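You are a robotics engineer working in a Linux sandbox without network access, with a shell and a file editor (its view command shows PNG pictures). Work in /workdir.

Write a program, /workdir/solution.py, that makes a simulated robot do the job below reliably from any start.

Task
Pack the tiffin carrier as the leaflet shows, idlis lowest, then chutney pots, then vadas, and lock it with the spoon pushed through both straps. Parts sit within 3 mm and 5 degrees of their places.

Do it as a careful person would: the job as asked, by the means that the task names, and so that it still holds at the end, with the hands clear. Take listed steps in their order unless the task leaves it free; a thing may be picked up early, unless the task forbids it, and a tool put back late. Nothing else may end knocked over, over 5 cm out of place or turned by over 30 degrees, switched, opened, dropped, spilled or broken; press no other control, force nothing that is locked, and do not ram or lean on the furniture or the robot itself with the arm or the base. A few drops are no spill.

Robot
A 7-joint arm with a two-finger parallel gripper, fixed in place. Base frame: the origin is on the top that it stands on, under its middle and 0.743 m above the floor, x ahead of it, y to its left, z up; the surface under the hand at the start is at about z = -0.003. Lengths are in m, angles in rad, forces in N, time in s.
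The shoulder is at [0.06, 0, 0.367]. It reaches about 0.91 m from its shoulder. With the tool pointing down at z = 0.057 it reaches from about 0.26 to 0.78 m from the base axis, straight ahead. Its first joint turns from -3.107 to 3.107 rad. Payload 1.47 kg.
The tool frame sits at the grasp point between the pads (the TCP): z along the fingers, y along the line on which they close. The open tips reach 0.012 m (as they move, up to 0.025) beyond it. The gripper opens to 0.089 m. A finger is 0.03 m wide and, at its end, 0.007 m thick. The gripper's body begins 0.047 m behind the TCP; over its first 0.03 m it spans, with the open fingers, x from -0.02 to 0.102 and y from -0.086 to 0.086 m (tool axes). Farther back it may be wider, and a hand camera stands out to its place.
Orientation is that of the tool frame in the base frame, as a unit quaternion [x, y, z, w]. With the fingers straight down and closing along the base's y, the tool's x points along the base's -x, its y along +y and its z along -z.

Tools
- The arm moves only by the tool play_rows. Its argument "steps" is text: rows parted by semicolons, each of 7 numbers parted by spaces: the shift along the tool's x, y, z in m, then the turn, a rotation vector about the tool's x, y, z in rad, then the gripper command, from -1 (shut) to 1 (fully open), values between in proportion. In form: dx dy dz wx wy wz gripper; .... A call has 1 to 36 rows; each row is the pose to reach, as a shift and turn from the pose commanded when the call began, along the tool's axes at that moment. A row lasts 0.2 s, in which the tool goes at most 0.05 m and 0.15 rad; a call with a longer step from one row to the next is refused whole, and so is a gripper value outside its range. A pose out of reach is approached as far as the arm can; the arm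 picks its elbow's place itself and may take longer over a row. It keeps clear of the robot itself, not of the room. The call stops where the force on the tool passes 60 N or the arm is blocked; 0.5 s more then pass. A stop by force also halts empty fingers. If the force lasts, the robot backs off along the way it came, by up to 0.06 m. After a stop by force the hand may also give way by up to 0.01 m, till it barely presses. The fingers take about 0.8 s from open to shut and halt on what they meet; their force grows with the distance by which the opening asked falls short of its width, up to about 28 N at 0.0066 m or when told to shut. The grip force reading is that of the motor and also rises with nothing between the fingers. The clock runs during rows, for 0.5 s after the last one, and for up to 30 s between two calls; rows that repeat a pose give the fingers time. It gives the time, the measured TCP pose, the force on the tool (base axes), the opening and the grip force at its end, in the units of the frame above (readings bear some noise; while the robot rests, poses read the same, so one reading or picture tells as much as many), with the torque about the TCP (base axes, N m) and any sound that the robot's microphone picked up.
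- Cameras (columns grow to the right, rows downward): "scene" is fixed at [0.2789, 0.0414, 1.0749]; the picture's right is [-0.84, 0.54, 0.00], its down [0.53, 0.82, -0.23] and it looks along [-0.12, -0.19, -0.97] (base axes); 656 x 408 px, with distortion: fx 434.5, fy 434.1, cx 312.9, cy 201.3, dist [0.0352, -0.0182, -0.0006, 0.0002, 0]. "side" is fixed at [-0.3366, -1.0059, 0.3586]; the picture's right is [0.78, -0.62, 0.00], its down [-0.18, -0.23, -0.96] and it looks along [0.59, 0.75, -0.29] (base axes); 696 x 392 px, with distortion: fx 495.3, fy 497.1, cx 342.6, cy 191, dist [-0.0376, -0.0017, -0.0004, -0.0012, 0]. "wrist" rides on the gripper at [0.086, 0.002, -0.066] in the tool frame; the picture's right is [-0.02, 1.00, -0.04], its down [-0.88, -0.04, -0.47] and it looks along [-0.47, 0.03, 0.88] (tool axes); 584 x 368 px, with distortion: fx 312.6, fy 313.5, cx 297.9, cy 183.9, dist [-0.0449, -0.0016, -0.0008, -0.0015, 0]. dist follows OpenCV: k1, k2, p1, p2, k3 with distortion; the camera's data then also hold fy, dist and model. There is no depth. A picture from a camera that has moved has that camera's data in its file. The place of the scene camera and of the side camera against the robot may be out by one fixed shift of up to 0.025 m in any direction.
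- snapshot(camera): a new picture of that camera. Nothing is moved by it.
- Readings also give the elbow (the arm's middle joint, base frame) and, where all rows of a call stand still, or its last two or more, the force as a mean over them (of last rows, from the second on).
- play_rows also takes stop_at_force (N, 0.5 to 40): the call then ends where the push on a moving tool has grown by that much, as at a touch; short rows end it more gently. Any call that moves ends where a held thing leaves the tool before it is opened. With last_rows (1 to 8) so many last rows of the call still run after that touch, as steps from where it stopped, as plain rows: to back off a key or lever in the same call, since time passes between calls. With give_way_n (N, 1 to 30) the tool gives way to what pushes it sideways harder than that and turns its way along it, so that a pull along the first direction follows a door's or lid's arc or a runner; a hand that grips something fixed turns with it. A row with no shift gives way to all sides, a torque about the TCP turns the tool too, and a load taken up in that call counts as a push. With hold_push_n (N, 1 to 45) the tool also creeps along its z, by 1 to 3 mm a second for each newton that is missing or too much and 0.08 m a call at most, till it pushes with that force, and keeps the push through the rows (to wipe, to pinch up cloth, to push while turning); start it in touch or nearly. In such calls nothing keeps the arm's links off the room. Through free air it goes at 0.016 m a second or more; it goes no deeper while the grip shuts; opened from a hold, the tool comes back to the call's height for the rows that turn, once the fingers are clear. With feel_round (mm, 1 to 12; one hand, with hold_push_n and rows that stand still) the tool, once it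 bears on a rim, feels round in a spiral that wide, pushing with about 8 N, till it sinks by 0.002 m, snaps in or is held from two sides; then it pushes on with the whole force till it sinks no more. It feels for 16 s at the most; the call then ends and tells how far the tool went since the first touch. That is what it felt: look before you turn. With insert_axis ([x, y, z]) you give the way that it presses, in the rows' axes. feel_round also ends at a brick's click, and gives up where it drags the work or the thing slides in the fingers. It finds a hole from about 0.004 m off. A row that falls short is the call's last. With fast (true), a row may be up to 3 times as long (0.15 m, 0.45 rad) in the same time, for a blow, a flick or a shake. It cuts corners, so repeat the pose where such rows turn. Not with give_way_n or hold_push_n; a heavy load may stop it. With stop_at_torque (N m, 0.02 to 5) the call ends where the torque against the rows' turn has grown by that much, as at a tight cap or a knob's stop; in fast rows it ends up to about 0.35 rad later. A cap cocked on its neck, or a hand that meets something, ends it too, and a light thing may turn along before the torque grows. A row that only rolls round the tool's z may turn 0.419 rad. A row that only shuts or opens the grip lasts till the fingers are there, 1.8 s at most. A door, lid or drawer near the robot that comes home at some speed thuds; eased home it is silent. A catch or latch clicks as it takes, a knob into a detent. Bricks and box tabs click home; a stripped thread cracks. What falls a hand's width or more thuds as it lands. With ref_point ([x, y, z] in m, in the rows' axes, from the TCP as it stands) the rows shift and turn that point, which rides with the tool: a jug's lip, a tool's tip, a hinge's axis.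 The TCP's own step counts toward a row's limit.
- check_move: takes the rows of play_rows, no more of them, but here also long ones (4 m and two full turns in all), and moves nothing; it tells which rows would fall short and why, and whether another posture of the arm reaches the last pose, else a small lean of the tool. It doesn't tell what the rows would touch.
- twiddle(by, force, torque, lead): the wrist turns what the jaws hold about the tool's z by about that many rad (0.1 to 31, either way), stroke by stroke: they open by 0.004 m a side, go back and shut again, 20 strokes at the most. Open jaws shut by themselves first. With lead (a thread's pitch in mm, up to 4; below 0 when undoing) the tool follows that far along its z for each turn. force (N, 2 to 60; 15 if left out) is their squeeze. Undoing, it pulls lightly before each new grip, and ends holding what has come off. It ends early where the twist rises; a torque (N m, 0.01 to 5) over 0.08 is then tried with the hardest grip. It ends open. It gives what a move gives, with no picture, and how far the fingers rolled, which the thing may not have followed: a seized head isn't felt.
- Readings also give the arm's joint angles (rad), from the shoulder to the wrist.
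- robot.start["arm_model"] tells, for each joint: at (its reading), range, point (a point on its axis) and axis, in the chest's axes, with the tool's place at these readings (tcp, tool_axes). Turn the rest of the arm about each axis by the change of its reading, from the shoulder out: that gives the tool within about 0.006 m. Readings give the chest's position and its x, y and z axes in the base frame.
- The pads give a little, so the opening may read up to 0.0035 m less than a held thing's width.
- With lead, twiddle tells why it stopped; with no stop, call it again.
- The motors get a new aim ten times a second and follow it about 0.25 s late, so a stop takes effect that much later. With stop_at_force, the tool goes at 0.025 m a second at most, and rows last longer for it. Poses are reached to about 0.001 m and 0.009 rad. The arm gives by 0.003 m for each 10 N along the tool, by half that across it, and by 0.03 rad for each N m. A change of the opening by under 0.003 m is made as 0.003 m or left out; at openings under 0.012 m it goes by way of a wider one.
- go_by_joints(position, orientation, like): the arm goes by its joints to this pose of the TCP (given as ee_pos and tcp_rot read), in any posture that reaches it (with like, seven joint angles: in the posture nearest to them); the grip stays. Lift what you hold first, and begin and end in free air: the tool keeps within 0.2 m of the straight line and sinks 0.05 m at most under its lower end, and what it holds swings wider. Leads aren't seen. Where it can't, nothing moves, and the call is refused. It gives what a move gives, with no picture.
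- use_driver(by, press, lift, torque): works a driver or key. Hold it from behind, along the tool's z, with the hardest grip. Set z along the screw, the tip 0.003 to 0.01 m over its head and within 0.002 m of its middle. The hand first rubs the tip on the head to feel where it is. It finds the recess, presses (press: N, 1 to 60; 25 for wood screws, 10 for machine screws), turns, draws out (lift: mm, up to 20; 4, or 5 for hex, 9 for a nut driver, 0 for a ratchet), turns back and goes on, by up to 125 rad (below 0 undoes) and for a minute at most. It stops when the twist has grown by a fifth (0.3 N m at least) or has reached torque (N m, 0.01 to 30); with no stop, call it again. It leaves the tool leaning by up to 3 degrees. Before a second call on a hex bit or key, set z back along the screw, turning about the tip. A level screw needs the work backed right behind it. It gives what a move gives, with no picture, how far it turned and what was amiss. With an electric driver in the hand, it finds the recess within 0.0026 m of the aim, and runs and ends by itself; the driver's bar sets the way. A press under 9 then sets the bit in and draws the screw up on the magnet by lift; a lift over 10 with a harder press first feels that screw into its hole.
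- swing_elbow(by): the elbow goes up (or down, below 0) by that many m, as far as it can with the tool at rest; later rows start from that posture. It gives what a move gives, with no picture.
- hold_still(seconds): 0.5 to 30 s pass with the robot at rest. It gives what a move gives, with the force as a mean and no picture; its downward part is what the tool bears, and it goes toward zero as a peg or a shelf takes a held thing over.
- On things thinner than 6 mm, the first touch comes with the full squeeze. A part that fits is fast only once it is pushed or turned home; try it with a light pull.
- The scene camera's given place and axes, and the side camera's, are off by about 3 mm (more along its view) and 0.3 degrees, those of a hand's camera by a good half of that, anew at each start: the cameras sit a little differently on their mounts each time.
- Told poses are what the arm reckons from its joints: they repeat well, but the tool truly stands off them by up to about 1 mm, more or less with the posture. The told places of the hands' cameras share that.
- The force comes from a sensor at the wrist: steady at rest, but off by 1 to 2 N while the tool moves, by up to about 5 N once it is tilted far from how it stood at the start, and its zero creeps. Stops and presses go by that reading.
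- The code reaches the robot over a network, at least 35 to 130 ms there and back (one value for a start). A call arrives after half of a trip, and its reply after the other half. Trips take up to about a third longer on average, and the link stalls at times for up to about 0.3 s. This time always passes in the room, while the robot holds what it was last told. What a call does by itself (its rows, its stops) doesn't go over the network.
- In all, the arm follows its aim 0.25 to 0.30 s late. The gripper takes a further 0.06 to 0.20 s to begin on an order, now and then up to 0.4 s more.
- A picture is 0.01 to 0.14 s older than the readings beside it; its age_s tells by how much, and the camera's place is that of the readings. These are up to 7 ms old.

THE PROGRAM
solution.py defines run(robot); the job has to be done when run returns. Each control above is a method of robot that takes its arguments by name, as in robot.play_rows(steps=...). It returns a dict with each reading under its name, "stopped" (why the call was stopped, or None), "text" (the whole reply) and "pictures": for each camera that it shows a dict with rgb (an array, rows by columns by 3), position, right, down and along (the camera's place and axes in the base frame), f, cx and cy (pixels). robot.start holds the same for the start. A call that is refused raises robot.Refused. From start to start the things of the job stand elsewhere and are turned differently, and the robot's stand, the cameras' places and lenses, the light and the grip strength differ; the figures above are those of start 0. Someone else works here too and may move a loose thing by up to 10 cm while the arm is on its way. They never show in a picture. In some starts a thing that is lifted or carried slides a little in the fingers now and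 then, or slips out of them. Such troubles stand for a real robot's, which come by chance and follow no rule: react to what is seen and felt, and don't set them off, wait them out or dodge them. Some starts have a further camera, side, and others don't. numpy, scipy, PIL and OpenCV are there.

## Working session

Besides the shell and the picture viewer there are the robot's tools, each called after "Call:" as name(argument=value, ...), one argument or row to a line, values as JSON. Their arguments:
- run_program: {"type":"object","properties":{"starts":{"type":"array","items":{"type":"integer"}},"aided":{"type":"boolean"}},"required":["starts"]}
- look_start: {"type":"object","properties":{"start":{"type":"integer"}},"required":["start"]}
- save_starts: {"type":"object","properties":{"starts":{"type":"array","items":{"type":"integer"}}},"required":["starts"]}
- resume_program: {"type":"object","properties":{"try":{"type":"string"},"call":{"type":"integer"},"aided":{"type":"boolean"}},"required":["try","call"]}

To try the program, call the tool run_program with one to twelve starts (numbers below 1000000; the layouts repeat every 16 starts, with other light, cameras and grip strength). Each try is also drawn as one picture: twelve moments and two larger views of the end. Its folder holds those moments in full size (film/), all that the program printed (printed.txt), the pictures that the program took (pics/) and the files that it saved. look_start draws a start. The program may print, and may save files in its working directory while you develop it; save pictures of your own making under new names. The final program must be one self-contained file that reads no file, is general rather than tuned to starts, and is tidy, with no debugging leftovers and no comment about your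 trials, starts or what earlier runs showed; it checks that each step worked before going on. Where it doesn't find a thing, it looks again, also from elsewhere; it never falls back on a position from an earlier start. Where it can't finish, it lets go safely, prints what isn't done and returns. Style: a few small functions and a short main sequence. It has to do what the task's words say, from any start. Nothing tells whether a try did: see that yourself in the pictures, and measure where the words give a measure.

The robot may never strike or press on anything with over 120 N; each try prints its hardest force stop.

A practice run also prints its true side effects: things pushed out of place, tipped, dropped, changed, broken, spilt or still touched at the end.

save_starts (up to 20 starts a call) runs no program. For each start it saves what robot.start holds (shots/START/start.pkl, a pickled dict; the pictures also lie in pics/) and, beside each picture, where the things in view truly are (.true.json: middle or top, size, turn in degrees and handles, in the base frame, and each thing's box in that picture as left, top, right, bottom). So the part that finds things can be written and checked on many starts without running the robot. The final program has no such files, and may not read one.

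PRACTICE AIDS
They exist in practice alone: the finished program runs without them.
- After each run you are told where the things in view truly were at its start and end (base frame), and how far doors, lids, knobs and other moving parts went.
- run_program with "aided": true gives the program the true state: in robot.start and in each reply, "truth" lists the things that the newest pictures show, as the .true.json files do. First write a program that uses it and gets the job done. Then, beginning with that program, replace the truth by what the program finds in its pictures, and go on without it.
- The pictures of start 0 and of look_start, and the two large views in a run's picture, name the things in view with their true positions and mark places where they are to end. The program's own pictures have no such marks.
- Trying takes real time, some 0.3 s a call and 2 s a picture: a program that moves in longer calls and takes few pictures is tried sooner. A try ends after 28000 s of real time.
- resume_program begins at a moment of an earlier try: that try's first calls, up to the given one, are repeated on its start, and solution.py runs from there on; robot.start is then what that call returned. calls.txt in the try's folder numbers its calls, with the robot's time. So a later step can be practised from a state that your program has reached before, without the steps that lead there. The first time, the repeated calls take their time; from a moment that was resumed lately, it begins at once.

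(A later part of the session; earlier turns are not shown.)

```bash
cd /workdir && cat mk && cat src/motion.py
```

```text
#!/bin/bash
cd /workdir/src; cat motion.py shapes.py vision.py bench.py "$@" > ../solution.py; python3 -m py_compile ../solution.py
import contextlib
import itertools
from collections import namedtuple

import cv2
import numpy as np
from scipy.spatial.transform import Rotation

MM = 0.001
UP = np.array([0.0, 0.0, 1.0])
FLAT = np.array([1.0, 1.0, 0.0])
OPEN = 0.089
HAND = 0.247
CLEAR_Z = 0.25
TRAVEL_Z = 0.33

Pose = namedtuple("Pose", "p yaw lean")


class Trouble(Exception):
    """A step did not work."""


class Lost(Trouble):
    """A thing is not where it was."""


def unit(degrees):
    a = np.radians(degrees)
    return np.stack([np.cos(a), np.sin(a), np.zeros_like(a)], -1)


def heading(v):
    return np.degrees(np.arctan2(v[..., 1], v[..., 0]))


def wrap(degrees, period=360.0):
    return (degrees + period / 2) % period - period / 2


def span(v):
    """Horizontal length."""
    return np.hypot(v[..., 0], v[..., 1])


def turn(yaw):
    return np.array([unit(yaw), unit(yaw + 90), UP]).T


def tool_axes(pose):
    """The hand's camera looks toward yaw; lean tips the top of the hand the same way."""
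    u, c, s = unit(pose.yaw), np.cos(np.radians(pose.lean)), np.sin(np.radians(pose.lean))
    return np.array([s * UP - c * u, unit(pose.yaw + 90), -c * UP - s * u]).T


def shifted(pose, by):
    return pose._replace(p=pose.p + by)


def at_height(pose, z):
    return pose._replace(p=pose.p * FLAT + z * UP)


def between(a, b, step):
    """Poses along the straight way from a to b."""
    way, spin, tip = b.p - a.p, wrap(b.yaw - a.yaw), b.lean - a.lean
    n = int(max(np.linalg.norm(way) / step, np.hypot(spin, tip) / 7)) + 1
    return [Pose(a.p + k * way, a.yaw + k * spin, a.lean + k * tip) for k in np.arange(1, n + 1) / n]


def tip_depth(gap):
    """How far the fingertips stand beyond the TCP."""
    return np.sqrt(0.055 ** 2 - (gap / 2 - 0.009) ** 2) - 0.030


def hand_boxes(gap, shut):
    """Lower and upper corners of boxes (tool axes, y mirrored) that hold the hand between two openings."""
    g, i, t = gap / 2 / MM, shut / 2 / MM, tip_depth(shut) / MM
    boxes = np.array([
        [-12.5, i, t - 42, 12.5, g + 7.5, t], [-15.7, i, t - 42, 15.7, g + 7.5, t - 2],  # fingers
        [-8, i, t - 42, 8, g + 14, t - 9], [-15, 0, -70, 15, g + 14, t - 39],
        [-8, 0, -70, 8, g + 20, t - 42], [-8, 0, -70, 8, g + 28, t - 49],  # links
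        [-8, 0, -85, 8, g + 36, t - 56], [-8, 0, -70, 8, g + 47, t - 63],
        [-23, 0, -150, 23, 51, -47], [-29, 0, -150, 29, 38, -55], [-38, 0, -150, 38, 20, -90],  # body
        [-61, 0, -120, 0, 16, -83], [0, 0, -128, 85, 9, -85], [70, 0, -106, 115, 20, -58],  # box, stalk, camera
        [-42, 0, -330, 42, 28, -150], [-28, 0, -330, 28, 57, -152]])  # wrist
    return boxes[:, :3] * MM, boxes[:, 3:] * MM


def clearances(pose, boxes, points):
    """Least distance from the points to each box of the hand."""
    q = (points - pose.p) @ tool_axes(pose)
    q[:, 1] = abs(q[:, 1])
    q = q[(abs(q[:, 0] - 0.02) < 0.1) & (q[:, 1] < 0.1)].T
    out = [np.maximum(low[:, None] - v, v - high[:, None]) for low, high, v in zip(boxes[0].T, boxes[1].T, q)]
    return np.maximum(np.maximum(out[0], out[1]), out[2]).min(1, initial=0.02)


class Arm:
    def __init__(self, robot):
        self.robot, self.last = robot, robot.start
        self.model = {key: np.array(value) for key, value in robot.start["arm_model"].items()}
        self.chest = np.array(robot.start["chest position"])
        self.shoulder = self.chest + self.model["point"][0]
        self.opening, self.keep_off = OPEN, 0.28

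    @property
    def p(self):
        return np.array(self.last["ee_pos"])

    @property
    def axes(self):
        return Rotation.from_quat(self.last["tcp_rot"]).as_matrix()

    @property
    def pose(self):
        axes = self.axes
        return Pose(self.p, heading(axes[:, 1]) - 90, np.degrees(np.arctan2(axes[2, 0], -axes[2, 2])))

    @property
    def gap(self):
        return self.last["finger_gap"]

    def holding(self):
        return self.gap > 1.5 * MM and self.last["finger_force"] > 1.0

    def bearing(self, p):
        return heading(p - self.shoulder)

    def stretch(self, pose):
        """Distance from the shoulder to the wrist; the arm is straight at 0.648."""
        z = tool_axes(pose)[:, 2]
        v = pose.p - HAND * z - self.shoulder
        return np.hypot(v @ z, np.linalg.norm(v - (v @ z) * z) - 0.076)

    def twist(self, pose):
        """Angle of the last joint with the elbow up, in degrees."""
        return wrap(180 + self.bearing(pose.p - HAND * tool_axes(pose)[:, 2]) - pose.yaw)

    def strain(self, pose):
        """How awkward a pose is for the arm: 0 if easy, 10 or more if hardly within reach."""
        radius = span(pose.p - HAND * tool_axes(pose)[:, 2] - self.shoulder)
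        free_twist = 80 if span(pose.p - self.shoulder) < 0.23 else 150
        stretch, twist = max(self.stretch(pose), self.stretch(shifted(pose, 0.1 * UP))), abs(self.twist(pose))
        excess = [(0.22 - radius) * 60, (0.2 - radius) * 600, (stretch - 0.625) * 1000,
                  (twist - free_twist) / 30, (twist - 150) / 3, twist / 900]
        return np.maximum(excess, 0).sum()

    def forward(self, joints):
        """The tool's place and axes, and each joint's point and axis."""
        m, rot, shift, points, axes = self.model, np.eye(3), self.chest, [], []
        turns = Rotation.from_rotvec(m["axis"] * (joints - m["at"])[:, None]).as_matrix()
        for point, axis, step in zip(m["point"], m["axis"], turns):
            points.append(rot @ point + shift)
            axes.append(rot @ axis)
            shift, rot = shift + rot @ (point - step @ point), rot @ step
        return rot @ m["tcp"] + shift, rot @ m["tool_axes"].T, np.array(points), np.array(axes)

    def solve(self, pose, elbow, joints):
        """Joint angles near the given ones for a pose, with the elbow so far to the side."""
        goal = tool_axes(pose)
        side = unit(self.bearing(pose.p - HAND * goal[:, 2]) + 90)
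        for _ in range(25):
            p, rot, points, axes = self.forward(joints)
            error = np.r_[pose.p - p, Rotation.from_matrix(goal @ rot.T).as_rotvec(),
                          elbow - (points[3] - self.shoulder) @ side if elbow else -joints[2]]
            if abs(error).max() < MM:
                break
            last = np.cross(axes, points[3] - points) @ side * (np.arange(7) < 3) if elbow else np.eye(7)[2]
            jac = np.c_[np.cross(axes, p - points), axes, last].T
            joints = joints + np.clip(jac.T @ np.linalg.solve(jac @ jac.T + 1e-4 * np.eye(7), error), -0.3, 0.3)
        return joints

    def postures(self, gate, way):
        """Joint angles at the gate, those first that leave the joints most room along the way from there."""
        seed = np.array([np.radians(self.bearing(gate.p)), 0, 0, 2, 0, 1.1, np.radians(self.twist(gate))])
        found = []
        for elbow in (0, 0.16, -0.16):
            track = [self.solve(gate, elbow, self.solve(gate, 0, seed))]
            for a, b in zip([gate] + way, way):
                for pose in between(a, b, 0.06):
                    track.append(self.solve(pose, elbow, track[-1]))
            low, high = self.model["range"].T
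            room = min(np.min(track - low), np.min(high - track), 0.3)
            found.append((abs(elbow) / 10 - room, track[0]))
        return [joints for _, joints in sorted(found, key=lambda f: f[0])]

    def rows(self, poses):
        shifts = (np.array([pose.p for pose in poses]) - self.p) @ self.axes
        turns = Rotation.from_matrix([self.axes.T @ tool_axes(pose) for pose in poses]).as_rotvec()
        rows = np.c_[shifts, turns * (abs(turns).max() > 0.006), np.full(len(poses), self.opening / OPEN * 2 - 1)]
        return ";".join(" ".join(f"{v:.5f}" for v in row) for row in rows)

    def note(self, reply):
        """Keeps a move's readings; tells whether it ended early at a touch ("touch") or for no cause ("again")."""
        self.last = reply
        why = reply["stopped"] or ""
        if "left the tool" in why:
            self.rest()
            if not self.holding():
                raise Lost("it slipped out of the fingers")
            return "again"
        if "as much as was asked" in why:
            return "touch"
        if why or any(key.startswith("out of reach") for key in reply):
            raise Trouble(why or "out of reach")

    def move(self, goal, step=0.025, **options):
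        """Goes in a straight line; tells whether a touch ended it."""
        for _ in range(20):
            poses = between(self.pose, goal, step)
            ended = self.note(self.robot.play_rows(steps=self.rows(poses[:36]), **options))
            if ended == "touch" or not ended and len(poses) <= 36:
                return bool(ended)
        raise Trouble("the arm does not get there")

    def gate(self, pose):
        """A pose high over the table from which the given one is reached."""
        out = unit(self.bearing(pose.p))
        pose = shifted(at_height(pose, max(pose.p[2], TRAVEL_Z)), max(self.keep_off - span(pose.p - self.shoulder), 0) * out)
        while self.stretch(pose) > 0.61:
            pose = shifted(pose, -0.01 * out)
        return pose

    def travel(self, goal, *then):
        """Goes high over the table to the goal, in a posture that also reaches the poses after it."""
        if self.p[2] < CLEAR_Z and span(self.p - self.shoulder) < 0.28:
            self.move(at_height(self.pose, CLEAR_Z))
        if np.linalg.norm(self.gate(self.pose).p - self.p) > 0.01:
            self.move(self.gate(self.pose))
        gate, way = self.gate(goal), [goal]
        if goal.p[2] < CLEAR_Z and span(goal.p - self.shoulder) < 0.28:
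            way.insert(0, at_height(goal, CLEAR_Z))
        ahead = way + list(then)
        if not any(self.swing(gate, joints) and self.reaches(ahead) for joints in self.postures(gate, ahead)):
            self.circle(gate)
            if not self.reaches(ahead):
                raise Trouble("out of reach")
        for pose in way:
            if np.linalg.norm(pose.p - self.p) > 0.003:
                self.move(pose)

    def circle(self, goal):
        """Goes round the shoulder by rows, without winding the last joint past its stop."""
        here = self.pose
        bearings, radii = self.bearing(np.array([here.p, goal.p])), span(np.array([here.p, goal.p]) - self.shoulder)
        sweep = wrap(bearings[1] - bearings[0])
        spin = sweep + self.twist(here) - self.twist(goal)
        spin += wrap(goal.yaw - here.yaw - spin)
        for k in np.arange(1, 7) / 6:
            p = self.shoulder + (radii[0] + k * (radii[1] - radii[0])) * unit(bearings[0] + k * sweep)
            pose = Pose(p, here.yaw + k * spin, here.lean + k * (goal.lean - here.lean))
            self.move(at_height(pose, goal.p[2]))

    def reaches(self, way):
        poses = [q for a, b in zip([self.pose] + way, way) for q in between(a, b, 0.025)]
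        return "would fall short" not in self.robot.check_move(steps=self.rows(poses[:36]))

    def swing(self, pose, joints):
        """Goes by the joints; tells whether there was a way."""
        try:
            for _ in range(5):
                if not self.note(self.robot.go_by_joints(
                        position=pose.p.tolist(), like=joints.tolist(),
                        orientation=Rotation.from_matrix(tool_axes(pose)).as_quat().tolist())):
                    return True
        except self.robot.Refused:
            pass
        return False

    def grip(self, opening):
        self.opening = opening
        self.last = self.robot.play_rows(steps=f"0 0 0 0 0 0 {opening / OPEN * 2 - 1:.5f}")

    def rest(self, seconds=0.5):
        """Stands still; returns the mean force."""
        self.last = self.robot.hold_still(seconds=seconds)
        return np.array(self.last.get("mean force", self.last["force"]))
```

```bash
cd /workdir && cat src/shapes.py
```

```text
# Shapes are in nominal millimetres from the middle of a thing's foot; the true scale is measured.
# An edge is a set of rows: point, direction, the half widths of its rounding, and the side it is seen from.
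BOTH, NEAR, FAR = 0, 1, -1
BINS = 12
RED, BROWN, PALE, DARK, LIGHT, GREEN, HOLE, PRINT = range(BINS, BINS + 8)
Shape = namedtuple("Shape", "edges patches body")


def ring(r, z, n=48, side=BOTH, rounding=(0, 0), x=0, squash=1.0):
    out, along = unit(np.arange(n) * 360 / n), unit(np.arange(n) * 360 / n + 90) * [1, squash, 1]
    return np.c_[r * out * [1, squash, 1] + [x, 0, z], along / span(along)[:, None], np.tile([*rounding, side], (n, 1))]


def line(a, b, n, side=BOTH, rounding=(0, 0)):
    way = np.subtract(b, a)
    return np.c_[a + (np.arange(n)[:, None] + 0.5) / n * way,
                 np.tile([*way / np.linalg.norm(way), *rounding, side], (n, 1))]


def box(x0, x1, y, z, nx, ny, side=BOTH):
    corners = [(x0, -y, z), (x1, -y, z), (x1, y, z), (x0, y, z), (x0, -y, z)]
    return np.vstack([line(a, b, n, side) for a, b, n in zip(corners, corners[1:], (nx, ny, nx, ny))])


def twice(*edges):
    """The edges and their copies half a turn round."""
    edges = np.vstack(edges)
    return np.vstack([edges, edges * [-1, -1, 1, -1, -1, 1, 1, 1, 1]])


def open_fingers(grow):
    """Their outline as the hand's camera sees it, in the tool's axes."""
    tip, far, side = 11.7 + 1.5 * grow, -15.3 - 1.5 * grow, 51.9 + grow
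    one = np.vstack([line((-10, 44.8, tip), (10, 44.8, tip), 10), line((far, 44.8, 5), (far, 44.8, -17), 8),
                     line((15.3, side, 6), (15.3, side, -3), 8), line((14.1, 47, tip), (14.1, 50, tip), 6)])
    return np.vstack([one, one * [1, -1, 1, 1, -1, 1, 1, 1, 1]])


def shape(edges, patches=(), body=()):
    patches = [np.c_[edge[:, :3], np.full(len(edge), colour)] for colour, edge in patches]
    return Shape(np.vstack(edges), np.vstack([np.zeros((0, 4)), *patches]), np.vstack(body or edges)[:, :3])


BASE = np.vstack([ring(67.3, 3.5), ring(61.2, 8.5, 32), ring(58, 4.5, 32, FAR)])
BOWL = ring(23, 14, 40, squash=17 / 23)
GRIP = twice(line((-34, 0, 42), (34, 0, 42), 12, rounding=(7, 7)), line((36, -5, 44), (36, 5, 44), 3))
ROUND = {"tin": (60, 46), "lid": (62, 9), "idli": (21, 17), "vada": (23, 16), "pot": (23, 30)}
SHAPES = {
    "tin": shape([ring(61.8, 45, rounding=(0.2, 1)), ring(59.4, 45.7, 24), ring(59.2, 6.6, 32, FAR), ring(61.5, 6.7, 32, NEAR)],
                 body=[ring(r, z, 100) for r in (58.5, 62) for z in (46, 34, 22)]),
    "lid": shape([ring(62.1, 6.7, 64, rounding=(0.2, 1.1)), ring(15, 27, 24)], body=[ring(62, 9, 100), ring(14, 28, 24)]),
    "base": shape([BASE], [(GREEN, ring(73, 0, 12))]),
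    "frame": shape([BASE, twice(*[line((x, y, 20), (x, y, 169), 10) for x in (64.5, 67.5) for y in (-11, 11)],
                                *[line((x, -5, 175), (x, 5, 175), 4) for x in (64.5, 67.5)])],
                   body=[twice(*[line((x, y, 0), (x, y, 178), 30) for x in (64.5, 67.5) for y in (-11, 0, 11)]),
                         ring(67, 4, 80), ring(61, 10, 80)]),
    "idli": shape([ring(14.4, 10, 32, rounding=(6.7, 7.5))], [(PALE, ring(11, 18, 10))],
                  [ring(21, 10, 36), ring(20.5, 13.3, 36), ring(18, 16.5, 24), ring(10, 19.5, 12)]),
    "vada": shape([ring(14, 10, 32, rounding=(10, 10))], [(BROWN, ring(15, 19, 12)), (HOLE, ring(1, 14, 6))],
                  [ring(24, 10, 36), ring(22.5, 15, 36), ring(16, 20, 24)]),
    "pot": shape([ring(22.5, 26.2, 32, rounding=(0.2, 3.7))], [(RED, ring(15, 30, 12)), (RED, ring(2, 30, 6))],
                 [ring(23, z, 36) for z in (30, 20, 10)] + [ring(12, 30, 16)]),
    "handle": shape([box(-74, 74, 16.25, 3, 14, 5), twice(box(63.2, 68.8, 12.3, 4, 1, 4)), GRIP],
                    [(DARK, line((-33, 0, 42), (33, 0, 42), 15))],
                    [box(-74, 74, 16, 4, 30, 8), box(-42, 42, 7, 47, 20, 3), box(-52, 52, 9, 25, 20, 4)]),
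    "spoon": shape([BOWL, line((-180, -4.5, 13), (-25, -4.5, 13), 24),
                    line((-25, 4.5, 13), (-180, 4.5, 13), 24)],
                   body=[BOWL, box(-189, -23, 4.5, 15, 40, 2)]),
    "bowl": shape([BOWL]),
    "grip": shape([GRIP], [(DARK, line((-33, 0, 42), (33, 0, 42), 16))]),
    "fingers": shape([open_fingers(0)], [(DARK, open_fingers(-0.8)), (LIGHT, open_fingers(0.8))]),
    "rim": shape([line((x, -100, 12), (x, 100, 12), 20) for x in (0, -4)],
                 [(GREEN, line((12, -100, 0), (12, 100, 0), 10)), (PALE, line((-3, -100, 12), (-3, 100, 12), 10))]),
    "leaflet": shape([line((0, -200, 2), (0, 200, 2), 20)],
                     [(GREEN, line((-12, -215, 0), (-12, 215, 0), 20))] +
                     [(GREEN, line((0, y, 0), (40, y, 0), 10)) for y in (-240, 240)] +
                     [(PRINT, line((z / 2, -215, z), (z / 2, 215, z), 20)) for z in (8, 60, 120)],
                     [line((z / 2 - 5, -240, z), (z / 2 - 5, 240, z), 30) for z in range(0, 300, 15)] +
                     [line((120, -600, z), (120, 600, z), 40) for z in range(0, 600, 30)]),
}
ANY = np.zeros(1)
TELLS = {  # the part to look for, its turns, the turns of the whole, the least score
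    "pot": ("pot", ANY, ANY, 0.45), "vada": ("vada", ANY, ANY, 0.48), "idli": ("idli", ANY, ANY, 0.52),
    "tin": ("tin", ANY, ANY, 0.22), "lid": ("lid", ANY, ANY, 0.27),
    "frame": ("base", ANY, np.arange(0, 180, 2.0), 0.3),
    "handle": ("grip", np.arange(0, 180, 10.0), np.arange(0, 180, 2.0), 0.3),
    "spoon": ("bowl", np.arange(0, 180, 20.0), np.arange(0, 360, 1.5), 0.35)}


class Thing:
    def __init__(self, kind, p, yaw=0.0, score=0.0):
        self.kind, self.p, self.axes, self.score = kind, np.array(p, float), turn(yaw), score

    @property
    def yaw(self):
        return heading(self.axes[:, 0])

    @property
    def tilt(self):
        return np.degrees(np.arccos(min(self.axes[2, 2], 1)))
```

```bash
cd /workdir && cat src/vision.py
```

```text
def ramp(value, low, high):
    return np.clip((value - low) / (high - low), 0, 1)


def sample(image, pixels):
    pixels = pixels.astype(np.float32)
    return cv2.remap(image, pixels[..., 0], pixels[..., 1], cv2.INTER_LINEAR, borderMode=cv2.BORDER_REPLICATE)


class View:
    """A picture without its distortion, with maps of its edges by direction and of its colours."""

    def __init__(self, picture, arm, mount):
        self.lens = np.array([[picture["f"], 0, picture["cx"]],
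                              [0, picture.get("fy", picture["f"]), picture["cy"]], [0, 0, 1]])
        height, width = picture["rgb"].shape[:2]
        dist = np.array(picture.get("dist", np.zeros(5)), float)
        maps = cv2.initUndistortRectifyMap(self.lens, dist, None, self.lens, (width, height), cv2.CV_32FC1)
        rgb = cv2.remap(np.asarray(picture["rgb"], np.uint8), *maps, cv2.INTER_CUBIC, borderMode=cv2.BORDER_REPLICATE)
        self.rgb = cv2.GaussianBlur(rgb.astype(np.float32), (0, 0), 0.7)
        self.tone = np.sqrt(self.rgb + 10)
        u, _, v = np.linalg.svd([picture["right"], picture["down"], picture["along"]])
        self.told = np.array(picture["position"]), u @ v
        self.tcp, self.tool = arm.p, arm.axes
        self.remount(mount)
        self.clear = np.pad(np.ones((height - 6, width - 6), np.uint8), 3)
        self.mask_hand(arm)
        self.maps = (np.concatenate([self.edge_maps(), self.colour_maps()]) * 100).astype(np.int8)

    def remount(self, mount):
        """Corrects the told place and axes by a shift and a turn along the tool's axes."""
        self.p = self.told[0] + self.tool @ mount[:3]
        self.matrix = self.lens @ Rotation.from_rotvec(self.tool @ mount[3:]).apply(self.told[1])

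    def project(self, points):
        q = (points - self.p) @ self.matrix.T
        return q[..., :2] / np.maximum(q[..., 2:], MM)

    def mask_hand(self, arm):
        for low, high in list(zip(*hand_boxes(arm.gap, arm.gap)))[:7]:
            corners = np.array(list(itertools.product(*zip(np.maximum(low, [-1, arm.gap / 2, -1]) - MM, high + MM))))
            for mirror in ([1, 1, 1], [1, -1, 1]):
                hull = cv2.convexHull(self.project(arm.p + corners * mirror @ self.tool.T).astype(np.int32))
                cv2.fillConvexPoly(self.clear, hull, 0)

    def edge_maps(self):
        gx, gy = (cv2.Scharr(self.tone, cv2.CV_32F, i, 1 - i, scale=1 / 32) for i in (1, 0))
        a, b = (gx * gx - gy * gy).sum(2), (2 * gx * gy).sum(2)
        size = np.sqrt(np.hypot(a, b))
        ridge = size / np.hypot(cv2.dilate(size, np.ones((3, 3))), 2.5 * np.median(size) + 0.01)
        normal = np.arctan2(b, a) / 2
        fits = [np.sin(normal - np.float32(k * np.pi / BINS)) ** 2 for k in range(BINS)]
        return [ridge ** 2 * ((fit * fit) ** 2 - 0.27) / 0.73 for fit in fits]

    def colour_maps(self):
        r, g, b = cv2.split(self.rgb + 10)
        top, warm = np.maximum(np.maximum(r, g), b), (r - g) / (r + g)
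        vivid = 1 - np.minimum(np.minimum(r, g), b) / top
        light = top / np.median(top)
        pale = ramp(vivid, 0.5, 0.35) * ramp(warm, -0.09, -0.04) * ramp(light, 0.5, 1.2)
        return [ramp(warm, 0.22, 0.36),
                ramp(warm, 0.08, 0.15) * ramp(warm, 0.48, 0.33) * ramp((g - b) / r, 0.03, 0.15),
                pale,
                ramp(light, 0.85, 0.6) * ramp(vivid, 0.4, 0.25),
                ramp(light, 0.55, 0.75),
                ramp(warm, -0.03, -0.07),
                ramp(r / cv2.dilate(r, np.ones((15, 15))), 0.85, 0.6) * ramp(warm, -0.15, 0),
                ramp(cv2.erode(r, np.ones((25, 25))) / r, 0.9, 0.7) * pale]

    def cells(self, x, y):
        """Flat indices of pixels; those outside fall on the masked border."""
        height, width = self.clear.shape
        return np.clip(y + 0.5, 0, height - 1).astype(np.int32) * width + np.clip(x + 0.5, 0, width - 1).astype(np.int32)

    def shows(self, p, margin=0.0):
        x, y, z = self.matrix @ (p - self.p)
        height, width = self.clear.shape
        pad = 1.5 * margin * self.lens[0, 0]
        return z > 0.02 and -pad < x < width * z + pad and -pad < y < height * z + pad

    def misfit(self, points, way, reach):
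        """For outline points: how many pixels off the nearest edge lies, pixels per metre of shift, and a weight."""
        normal, pixels = way[:, ::-1] * [-1, 1], self.project(points)
        steps = np.arange(-reach - 1, reach + 1.01, 0.25)
        across = pixels[:, None] + steps[:, None] * normal[:, None]
        profile = sum(sample(self.tone, across + k * way[:, None]) for k in (-1.5, 0, 1.5)) / 3
        slope = cv2.GaussianBlur(np.linalg.norm(profile[:, 4:] - profile[:, :-4], axis=2), (5, 1), 1.2)
        before, mid, after, steps = slope[:, 1:-3], slope[:, 2:-2], slope[:, 3:-1], steps[4:-4]
        peaks = mid * (mid >= before) * (mid > after)
        best = np.argmax(np.sqrt(peaks) * np.exp(-0.7 * (steps / reach) ** 2), 1)
        strength = peaks[np.arange(len(best)), best]
        rates = np.stack([((self.project(points + d) - pixels) * normal).sum(1) for d in np.eye(3) * 1e-5], 1) / 1e-5
        return steps[best], rates, ramp(strength, 0.08, 0.4) * self.clear.take(self.cells(*pixels.T))


def robust_step(jacobian, errors, weights, offset, spread):
    """The change that best explains pixel errors, for unknowns that are offset from a guess of known spread."""
    step = np.zeros(len(spread))
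    for width in (2.0, 1.0, 0.7, 0.5):
        weighted = jacobian.T * weights / (1 + ((errors - jacobian @ step) / width) ** 2)
        step = np.linalg.solve(weighted @ jacobian + np.diag(spread ** -2.0), weighted @ errors - offset / spread ** 2)
    return step


def square(half, step):
    ticks = np.arange(-round(half / step), round(half / step) + 1) * step
    return np.array([(x, y, 0) for x in ticks for y in ticks])


class Eyes:
    """Finds things by laying their shapes over the hand camera's pictures."""

    def __init__(self, arm):
        self.arm, self.scale, self.mount, self.things = arm, MM, np.zeros(6), []

    def all(self, *kinds):
        return [thing for thing in self.things if thing.kind in kinds]

    def look(self):
        self.arm.rest()
        return View(self.arm.robot.snapshot(camera="wrist")["pictures"]["wrist"], self.arm, self.mount)

    def look_round(self, p):
        """Three pictures from high above a point."""
        views = []
        for side, back, lean in ((80, 0.06, 0), (180, 0.0, 20), (280, 0.06, 0)):
            yaw = self.arm.bearing(p) + side
            with contextlib.suppress(Trouble):
                self.arm.travel(self.arm.gate(Pose(p - back * unit(yaw), yaw, lean)))
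                views.append(self.look())
        return views

    def place(self, thing, points):
        return thing.p + np.asarray(points) * (MM if thing.kind in ("leaflet", "fingers") else self.scale) @ thing.axes.T

    def local(self, thing, points):
        return (points - thing.p) @ thing.axes / self.scale

    def hidden(self, points, thing, view):
        """Which of a thing's points lie behind other round things."""
        hidden = np.zeros(len(points), bool)
        for other in self.things:
            if other is not thing and other.kind in ROUND and span(other.p - thing.p) < 0.25:
                radius, height = ROUND[other.kind]
                q, eye = self.local(other, points), self.local(other, view.p)
                within = (span(q) < radius) & (q[:, 2] > 3)
                for z in (6, height / 2, height):
                    crossing = q + (eye - q) * (z - q[:, 2:]) / (eye[2] - q[:, 2:])
                    hidden |= (q[:, 2] < z) & ((span(crossing) < radius) != within)
        return hidden

    def outline(self, thing, view):
        """The points of a thing's edges that face the camera, and their directions in the picture."""
        edges = SHAPES[thing.kind].edges
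        points, along, up = self.place(thing, edges[:, :3]), edges[:, 3:6] @ thing.axes.T, thing.axes[:, 2]
        out = np.cross(along, up)
        facing, above = ((view.p - points) * out).sum(1), (view.p - points) @ up
        a, b = edges[:, 6:8].T * self.scale
        graze = np.arctan2(-b * facing, a * above)
        points = points + (a * np.cos(graze))[:, None] * out + (b * np.sin(graze))[:, None] * up
        shown = (edges[:, 8] == BOTH) | (edges[:, 8] * facing > 0.08 * above)
        if thing in self.things:
            shown &= ~self.hidden(points, thing, view)
        points, along = points[shown], along[shown]
        way = view.project(points + along * MM / 10) - view.project(points)
        return points, way / (span(way)[:, None] + 1e-12)

    def match(self, thing, views, shifts=np.zeros((1, 3))):
        """How well the pictures show the thing at each shift, from 0 to about 1."""
        edges, patches, _ = SHAPES[thing.kind]
        found, seen = np.zeros((2, len(shifts)))
        for view in views:
            points, way = self.outline(thing, view)
            layers = np.r_[np.round(heading(way) / 180 * BINS) % BINS, patches[:, 3]].astype(np.int32)
            points = np.vstack([points, self.place(thing, patches[:, :3])])
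            x, y, z = map(np.add.outer, np.float32(view.matrix @ shifts.T), np.float32(view.matrix @ (points - view.p).T))
            z = np.maximum(z, 1e-6)
            cells = view.cells(x / z, y / z)
            clear = view.clear.take(cells) | (thing.kind == "fingers")
            found += (view.maps.take(cells + layers * view.clear.size) * clear).sum(1) / 100
            seen += clear.sum(1)
        return found / (seen + 0.15 * (len(edges) + len(patches)))

    def fit(self, things, views, spread, reaches=(3, 2, 1.5), calibrate=False):
        """Fits things to the edges, and with calibrate the camera's mount and the scale, too.

        The spread tells how far they may shift (mm, level and up) and turn (degrees, tilt and yaw)."""
        own = np.repeat(np.r_[np.multiply(spread[:2], MM), np.radians(spread[2:])], [2, 1, 2, 1])
        spread = np.r_[np.repeat([0.3 * MM, 0.02 * MM, 0.004, 0.05], [2, 1, 3, 1]) * calibrate, np.tile(own, len(things))] + 1e-8
        offset = np.zeros(len(spread))
        for reach in reaches:
            rows = [np.zeros((0, len(spread) + 2))]
            for (k, thing), view in itertools.product(enumerate(things), views):
                points, way = self.outline(thing, view)
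                if view.clear.take(view.cells(*view.project(points).T)).any():
                    errors, rates, weights = view.misfit(points, way, reach)
                    rows.append(np.c_[-rates @ view.tool, np.cross(rates, points - view.p) @ view.tool,
                                      ((points - thing.p) * rates).sum(1),
                                      np.kron(np.eye(len(things))[k], np.c_[rates, np.cross(points - thing.p, rates)]),
                                      errors, weights])
            rows = np.vstack(rows)
            step = robust_step(rows[:, :-2], rows[:, -2], rows[:, -1], offset, spread)
            offset += step
            for thing, own in zip(things, step[7:].reshape(-1, 6)):
                thing.p, thing.axes = thing.p + own[:3], Rotation.from_rotvec(own[3:]).as_matrix() @ thing.axes
            if calibrate:
                self.mount, self.scale = self.mount + step[:6], self.scale * (1 + step[6])
                for view in views:
                    view.remount(self.mount)
        for thing in things:
            thing.score = self.match(thing, views)[0]

    def search(self, kind, views, centre, radius, step=0.003, yaws=(0.0,), keep=1, apart=0.03):
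        """The likeliest places, well apart, for a thing of this kind within a radius of the centre."""
        shifts, found = square(min(radius, 15 * step), step), []
        for tile in centre + square(radius, 31 * step):
            showing = [view for view in views if view.shows(tile, 25 * step)]
            for yaw in yaws if showing and span(tile - centre) < radius + 15 * step else ():
                scores = self.match(Thing(kind, tile, yaw), showing, shifts)
                for _ in range(min(keep, 3)):
                    best = scores.argmax()
                    found.append(Thing(kind, tile + shifts[best], yaw, scores[best]))
                    scores = scores * (span(shifts - shifts[best]) > apart)
        return best_apart(found, keep, apart)

    def covers(self, thing, p):
        """Whether a known thing takes up this place."""
        q = self.local(thing, p)
        if thing.kind in ROUND:
            return span(q) < ROUND[thing.kind][0] + 8 and -8 < q[2] < (4 if thing.kind == "tin" else 12)
        return q[0] > 0 and abs(q[1]) < 300 if thing.kind == "leaflet" else thing.kind == "spoon" and span(q) < 25

    def find(self, kind, views, centre, radius, count=1):
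        """Up to so many things of a kind that are not yet known: first by a telling part, then by the whole shape."""
        part, coarse, fine, least = TELLS[kind]
        found = []
        for guess in self.search(part, views, centre, radius, yaws=coarse, keep=count + 10):
            if not any(self.covers(other, guess.p) for other in self.things):
                found += self.search(kind, views, guess.p, 0.004, 0.002, fine)
                self.fit(found[-1:], views, (5, 3, 0, 5))
        return best_apart([thing for thing in found if thing.score > least], count, 0.03)

    def find_mount(self, views):
        """Measures where the camera sits by the outline of the open fingers."""
        shifts = np.array(list(itertools.product(np.arange(-7, 7.1, 0.5) * MM, repeat=3)))
        scores, fingers = 0, Thing("fingers", UP)
        for view in views:
            fingers.p, fingers.axes = view.tcp, view.tool
            scores = scores + self.match(fingers, [view], shifts @ view.tool.T)
        self.mount[:3] -= shifts[np.argsort(scores)[-8:]].mean(0)
        for view in views:
            view.remount(self.mount)

    def find_tray(self, views, centre):
        """The four rims of the tray round a point."""
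        trays, steps = [], np.arange(0.04, 0.26, 0.001)[:, None]
        for yaws in np.arange(90)[:, None] + [0.0, 90, 180, 270]:
            scores = [self.match(Thing("rim", centre, yaw), views, steps * unit(yaw)) for yaw in yaws]
            trays.append([Thing("rim", centre + steps[s.argmax()] * unit(yaw), yaw, s.max()) for s, yaw in zip(scores, yaws)])
        return max(trays, key=lambda rims: sum(rim.score for rim in rims))


def best_apart(things, keep, apart):
    kept = []
    for thing in sorted(things, key=lambda t: -t.score):
        if len(kept) < keep and all(span(thing.p - other.p) > apart for other in kept):
            kept.append(thing)
    return kept
```

```bash
cd /workdir && cat src/bench.py
```

```text
COUNTS = {"pot": 3, "vada": 3, "tin": 3, "frame": 1, "lid": 1, "handle": 1, "spoon": 1, "idli": 4}
SOFT, FOOD = ("idli", "vada"), ("idli", "vada", "pot")
TRAY_FLOOR = 4 * MM
STAND = np.vstack([box(-147, 147, 141, z, 40, 40) for z in (45, 65, 85, 100)] +
                  [ring(80, z, 24, x=60) for z in range(100, 450, 25)])[:, :3] * MM


class Bench(Eyes):
    """Where everything on the table is."""

    def __init__(self, arm):
        super().__init__(arm)
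        self.table, self.trays, self.packed = 0.0, [], []

    @property
    def frame(self):
        return self.all("frame")[0]

    def middle(self, *kinds):
        return np.mean([thing.p for thing in self.all(*kinds)], 0) * FLAT + self.table * UP

    def missing(self):
        return [kind for kind, count in COUNTS.items() if len(self.all(kind)) < count]

    def add(self, kinds, views, centre, radius):
        """Adds what is missing of these kinds and shows in the views."""
        for kind in kinds:
            if kind in self.missing():
                self.things += self.find(kind, views, centre + 2 * MM * UP, radius, COUNTS[kind] - len(self.all(kind)))

    def calibrate(self, views):
        for _ in range(2):
            self.fit(self.all(*COUNTS), views, (5, 5, 0, 2), calibrate=True)
        if self.all("pot", "tin"):
            self.table = np.median([thing.p[2] for thing in self.all("pot", "tin")]) - TRAY_FLOOR

    def survey(self):
        """Looks from above where the scene camera points, then above the trays, then round about."""
        camera = self.arm.robot.start["pictures"]["scene"]
        aim = camera["position"] - np.multiply(camera["along"], camera["position"][2] / camera["along"][2])
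        self.arm.grip(OPEN)
        views = self.look_round(aim)
        self.find_mount(views)
        spots = []
        for kinds in (("pot", "vada"), ("tin", "frame")):
            self.add(kinds, views, aim + self.table * UP, 0.55)
            spots.append(self.middle(kinds[0]) if self.all(kinds[0]) else 2 * aim - np.mean([aim] + spots, 0))
            views += self.look_round(spots[-1])
            self.calibrate(views)
        nearer = -0.12 * unit(self.arm.bearing(aim))
        for spot in spots + [aim]:
            self.take_stock(views, aim + self.table * UP)
            if not self.missing():
                return
            views += self.look_round(spot + nearer)
        raise Trouble("not found: " + ", ".join(self.missing()))

    def take_stock(self, views, centre):
        self.things = []
        self.add(("pot", "vada", "tin", "frame"), views, centre, 0.55)
        self.calibrate(views)
        if self.all("frame") and self.all("pot") and self.all("tin"):
            food, tins = self.middle("pot", "vada"), self.middle("tin")
            self.things += self.search("leaflet", views, self.middle("frame"), 0.3, 0.01, np.arange(0, 360, 3.0))
            self.add(("spoon",), views, food, 0.2)
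            self.add(COUNTS, views, centre, 0.55)
            self.calibrate(views)
            self.trays = [self.find_tray(views, p) for p in (food, tins)]
            for thing in self.things:
                self.settle(thing)

    def obstacles(self, near, skip):
        """Points on all that the hand could touch near a place."""
        others = [thing for thing in self.things if thing is not skip]
        points = [STAND] + [self.place(thing, SHAPES[thing.kind].body) for thing in others]
        for rims in self.trays:
            along = np.vstack([self.place(rim, line((x, -250, 13), (x, 250, 13), 100)[:, :3]) for rim in rims for x in (0, -6)])
            points.append(along[np.all([self.local(rim, along)[:, 0] < 1 for rim in rims], 0)])
        points = np.vstack(points)
        return points[span(points - near) < 0.07 + 3 * np.maximum(points[:, 2] - near[2], 0) + 0.06 * (skip.kind == "tin")]

    def ground(self, p):
        """Height of the tray's floor or of the table under a point."""
        on_tray = any(all(self.local(rim, p)[0] < 0 for rim in rims) for rims in self.trays)
        return self.table + TRAY_FLOOR * on_tray

    def settle(self, thing):
        """Takes the known height of the ground for a thing that stands on it."""
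        if abs(thing.p[2] - self.ground(thing.p)) < 3 * MM:
            thing.p = thing.p * FLAT + self.ground(thing.p) * UP

    def track(self, thing, views, radius, least, rise=0.2, tilt=0):
        """Follows a thing that should be about where it was; tells whether it is."""
        p, axes = thing.p, thing.axes
        shifts = square(radius, MM)
        thing.p = p + shifts[np.argmax(self.match(thing, views[-1:], shifts) - 8 * span(shifts))]
        self.fit([thing], views, (3, rise, tilt, 0 if thing.kind in ROUND else 2))
        thing.score = self.match(thing, views[-1:])[0]
        found = thing.score > least * TELLS[thing.kind][3]
        log('track' if found else 'LOST', thing, 'by', np.round((thing.p - p) / MM, 1), true_of(thing))  #DBG
        if not found:
            thing.p, thing.axes = p, axes
        return found

    def track_carrier(self, views):
        """Follows the frame with all that is in it."""
        p, axes = self.frame.p, self.frame.axes
        found = self.track(self.frame, views, 0.006, 0.5)
        self.carry_along(p, axes)
        for top in [thing for thing in self.packed if thing.kind in ("tin", "lid")][-1:]:
            found |= self.track(top, views, 0.002, 0.9)
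        return found

    def carry_along(self, p, axes):
        for thing in self.packed:
            thing.p = self.frame.p + self.frame.axes @ ((thing.p - p) @ axes)
            thing.axes = self.frame.axes @ axes.T @ thing.axes

    def target(self, kind, place):
        """Where a thing's foot is to end; it goes part of the way with the tin below."""
        tins = [thing for thing in self.packed if thing.kind == "tin" and self.local(self.frame, thing.p)[2] < place[2] - 3]
        play = (tins[-1].p - self.frame.p) * FLAT if tins and kind in ROUND else 0
        return self.place(self.frame, place) + (0.6 if kind in FOOD else 0.3) * play

    def find_again(self, thing, spots):
        """Looks round above each spot till the thing is found."""
        p, axes = thing.p, thing.axes
        levels = [self.table + 2 * MM] + [tin.p[2] + 6 * self.scale for tin in self.packed if tin.kind == "tin"][-1:]
        self.things.remove(thing)
        try:
            for spot in spots:
                views = self.look_round(spot)
                found = [t for z in levels for t in self.find(thing.kind, views, spot * FLAT + z * UP, 0.22)]
                log('find_again', found)  #DBG
                if found:
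                    break
            else:
                raise Lost(f"the {thing.kind} is not to be found")
        finally:
            self.things.append(thing)
        vars(thing).update(vars(max(found, key=lambda t: t.score)))
        self.settle(thing)
        if thing.kind == "frame":
            self.carry_along(p, axes)
```

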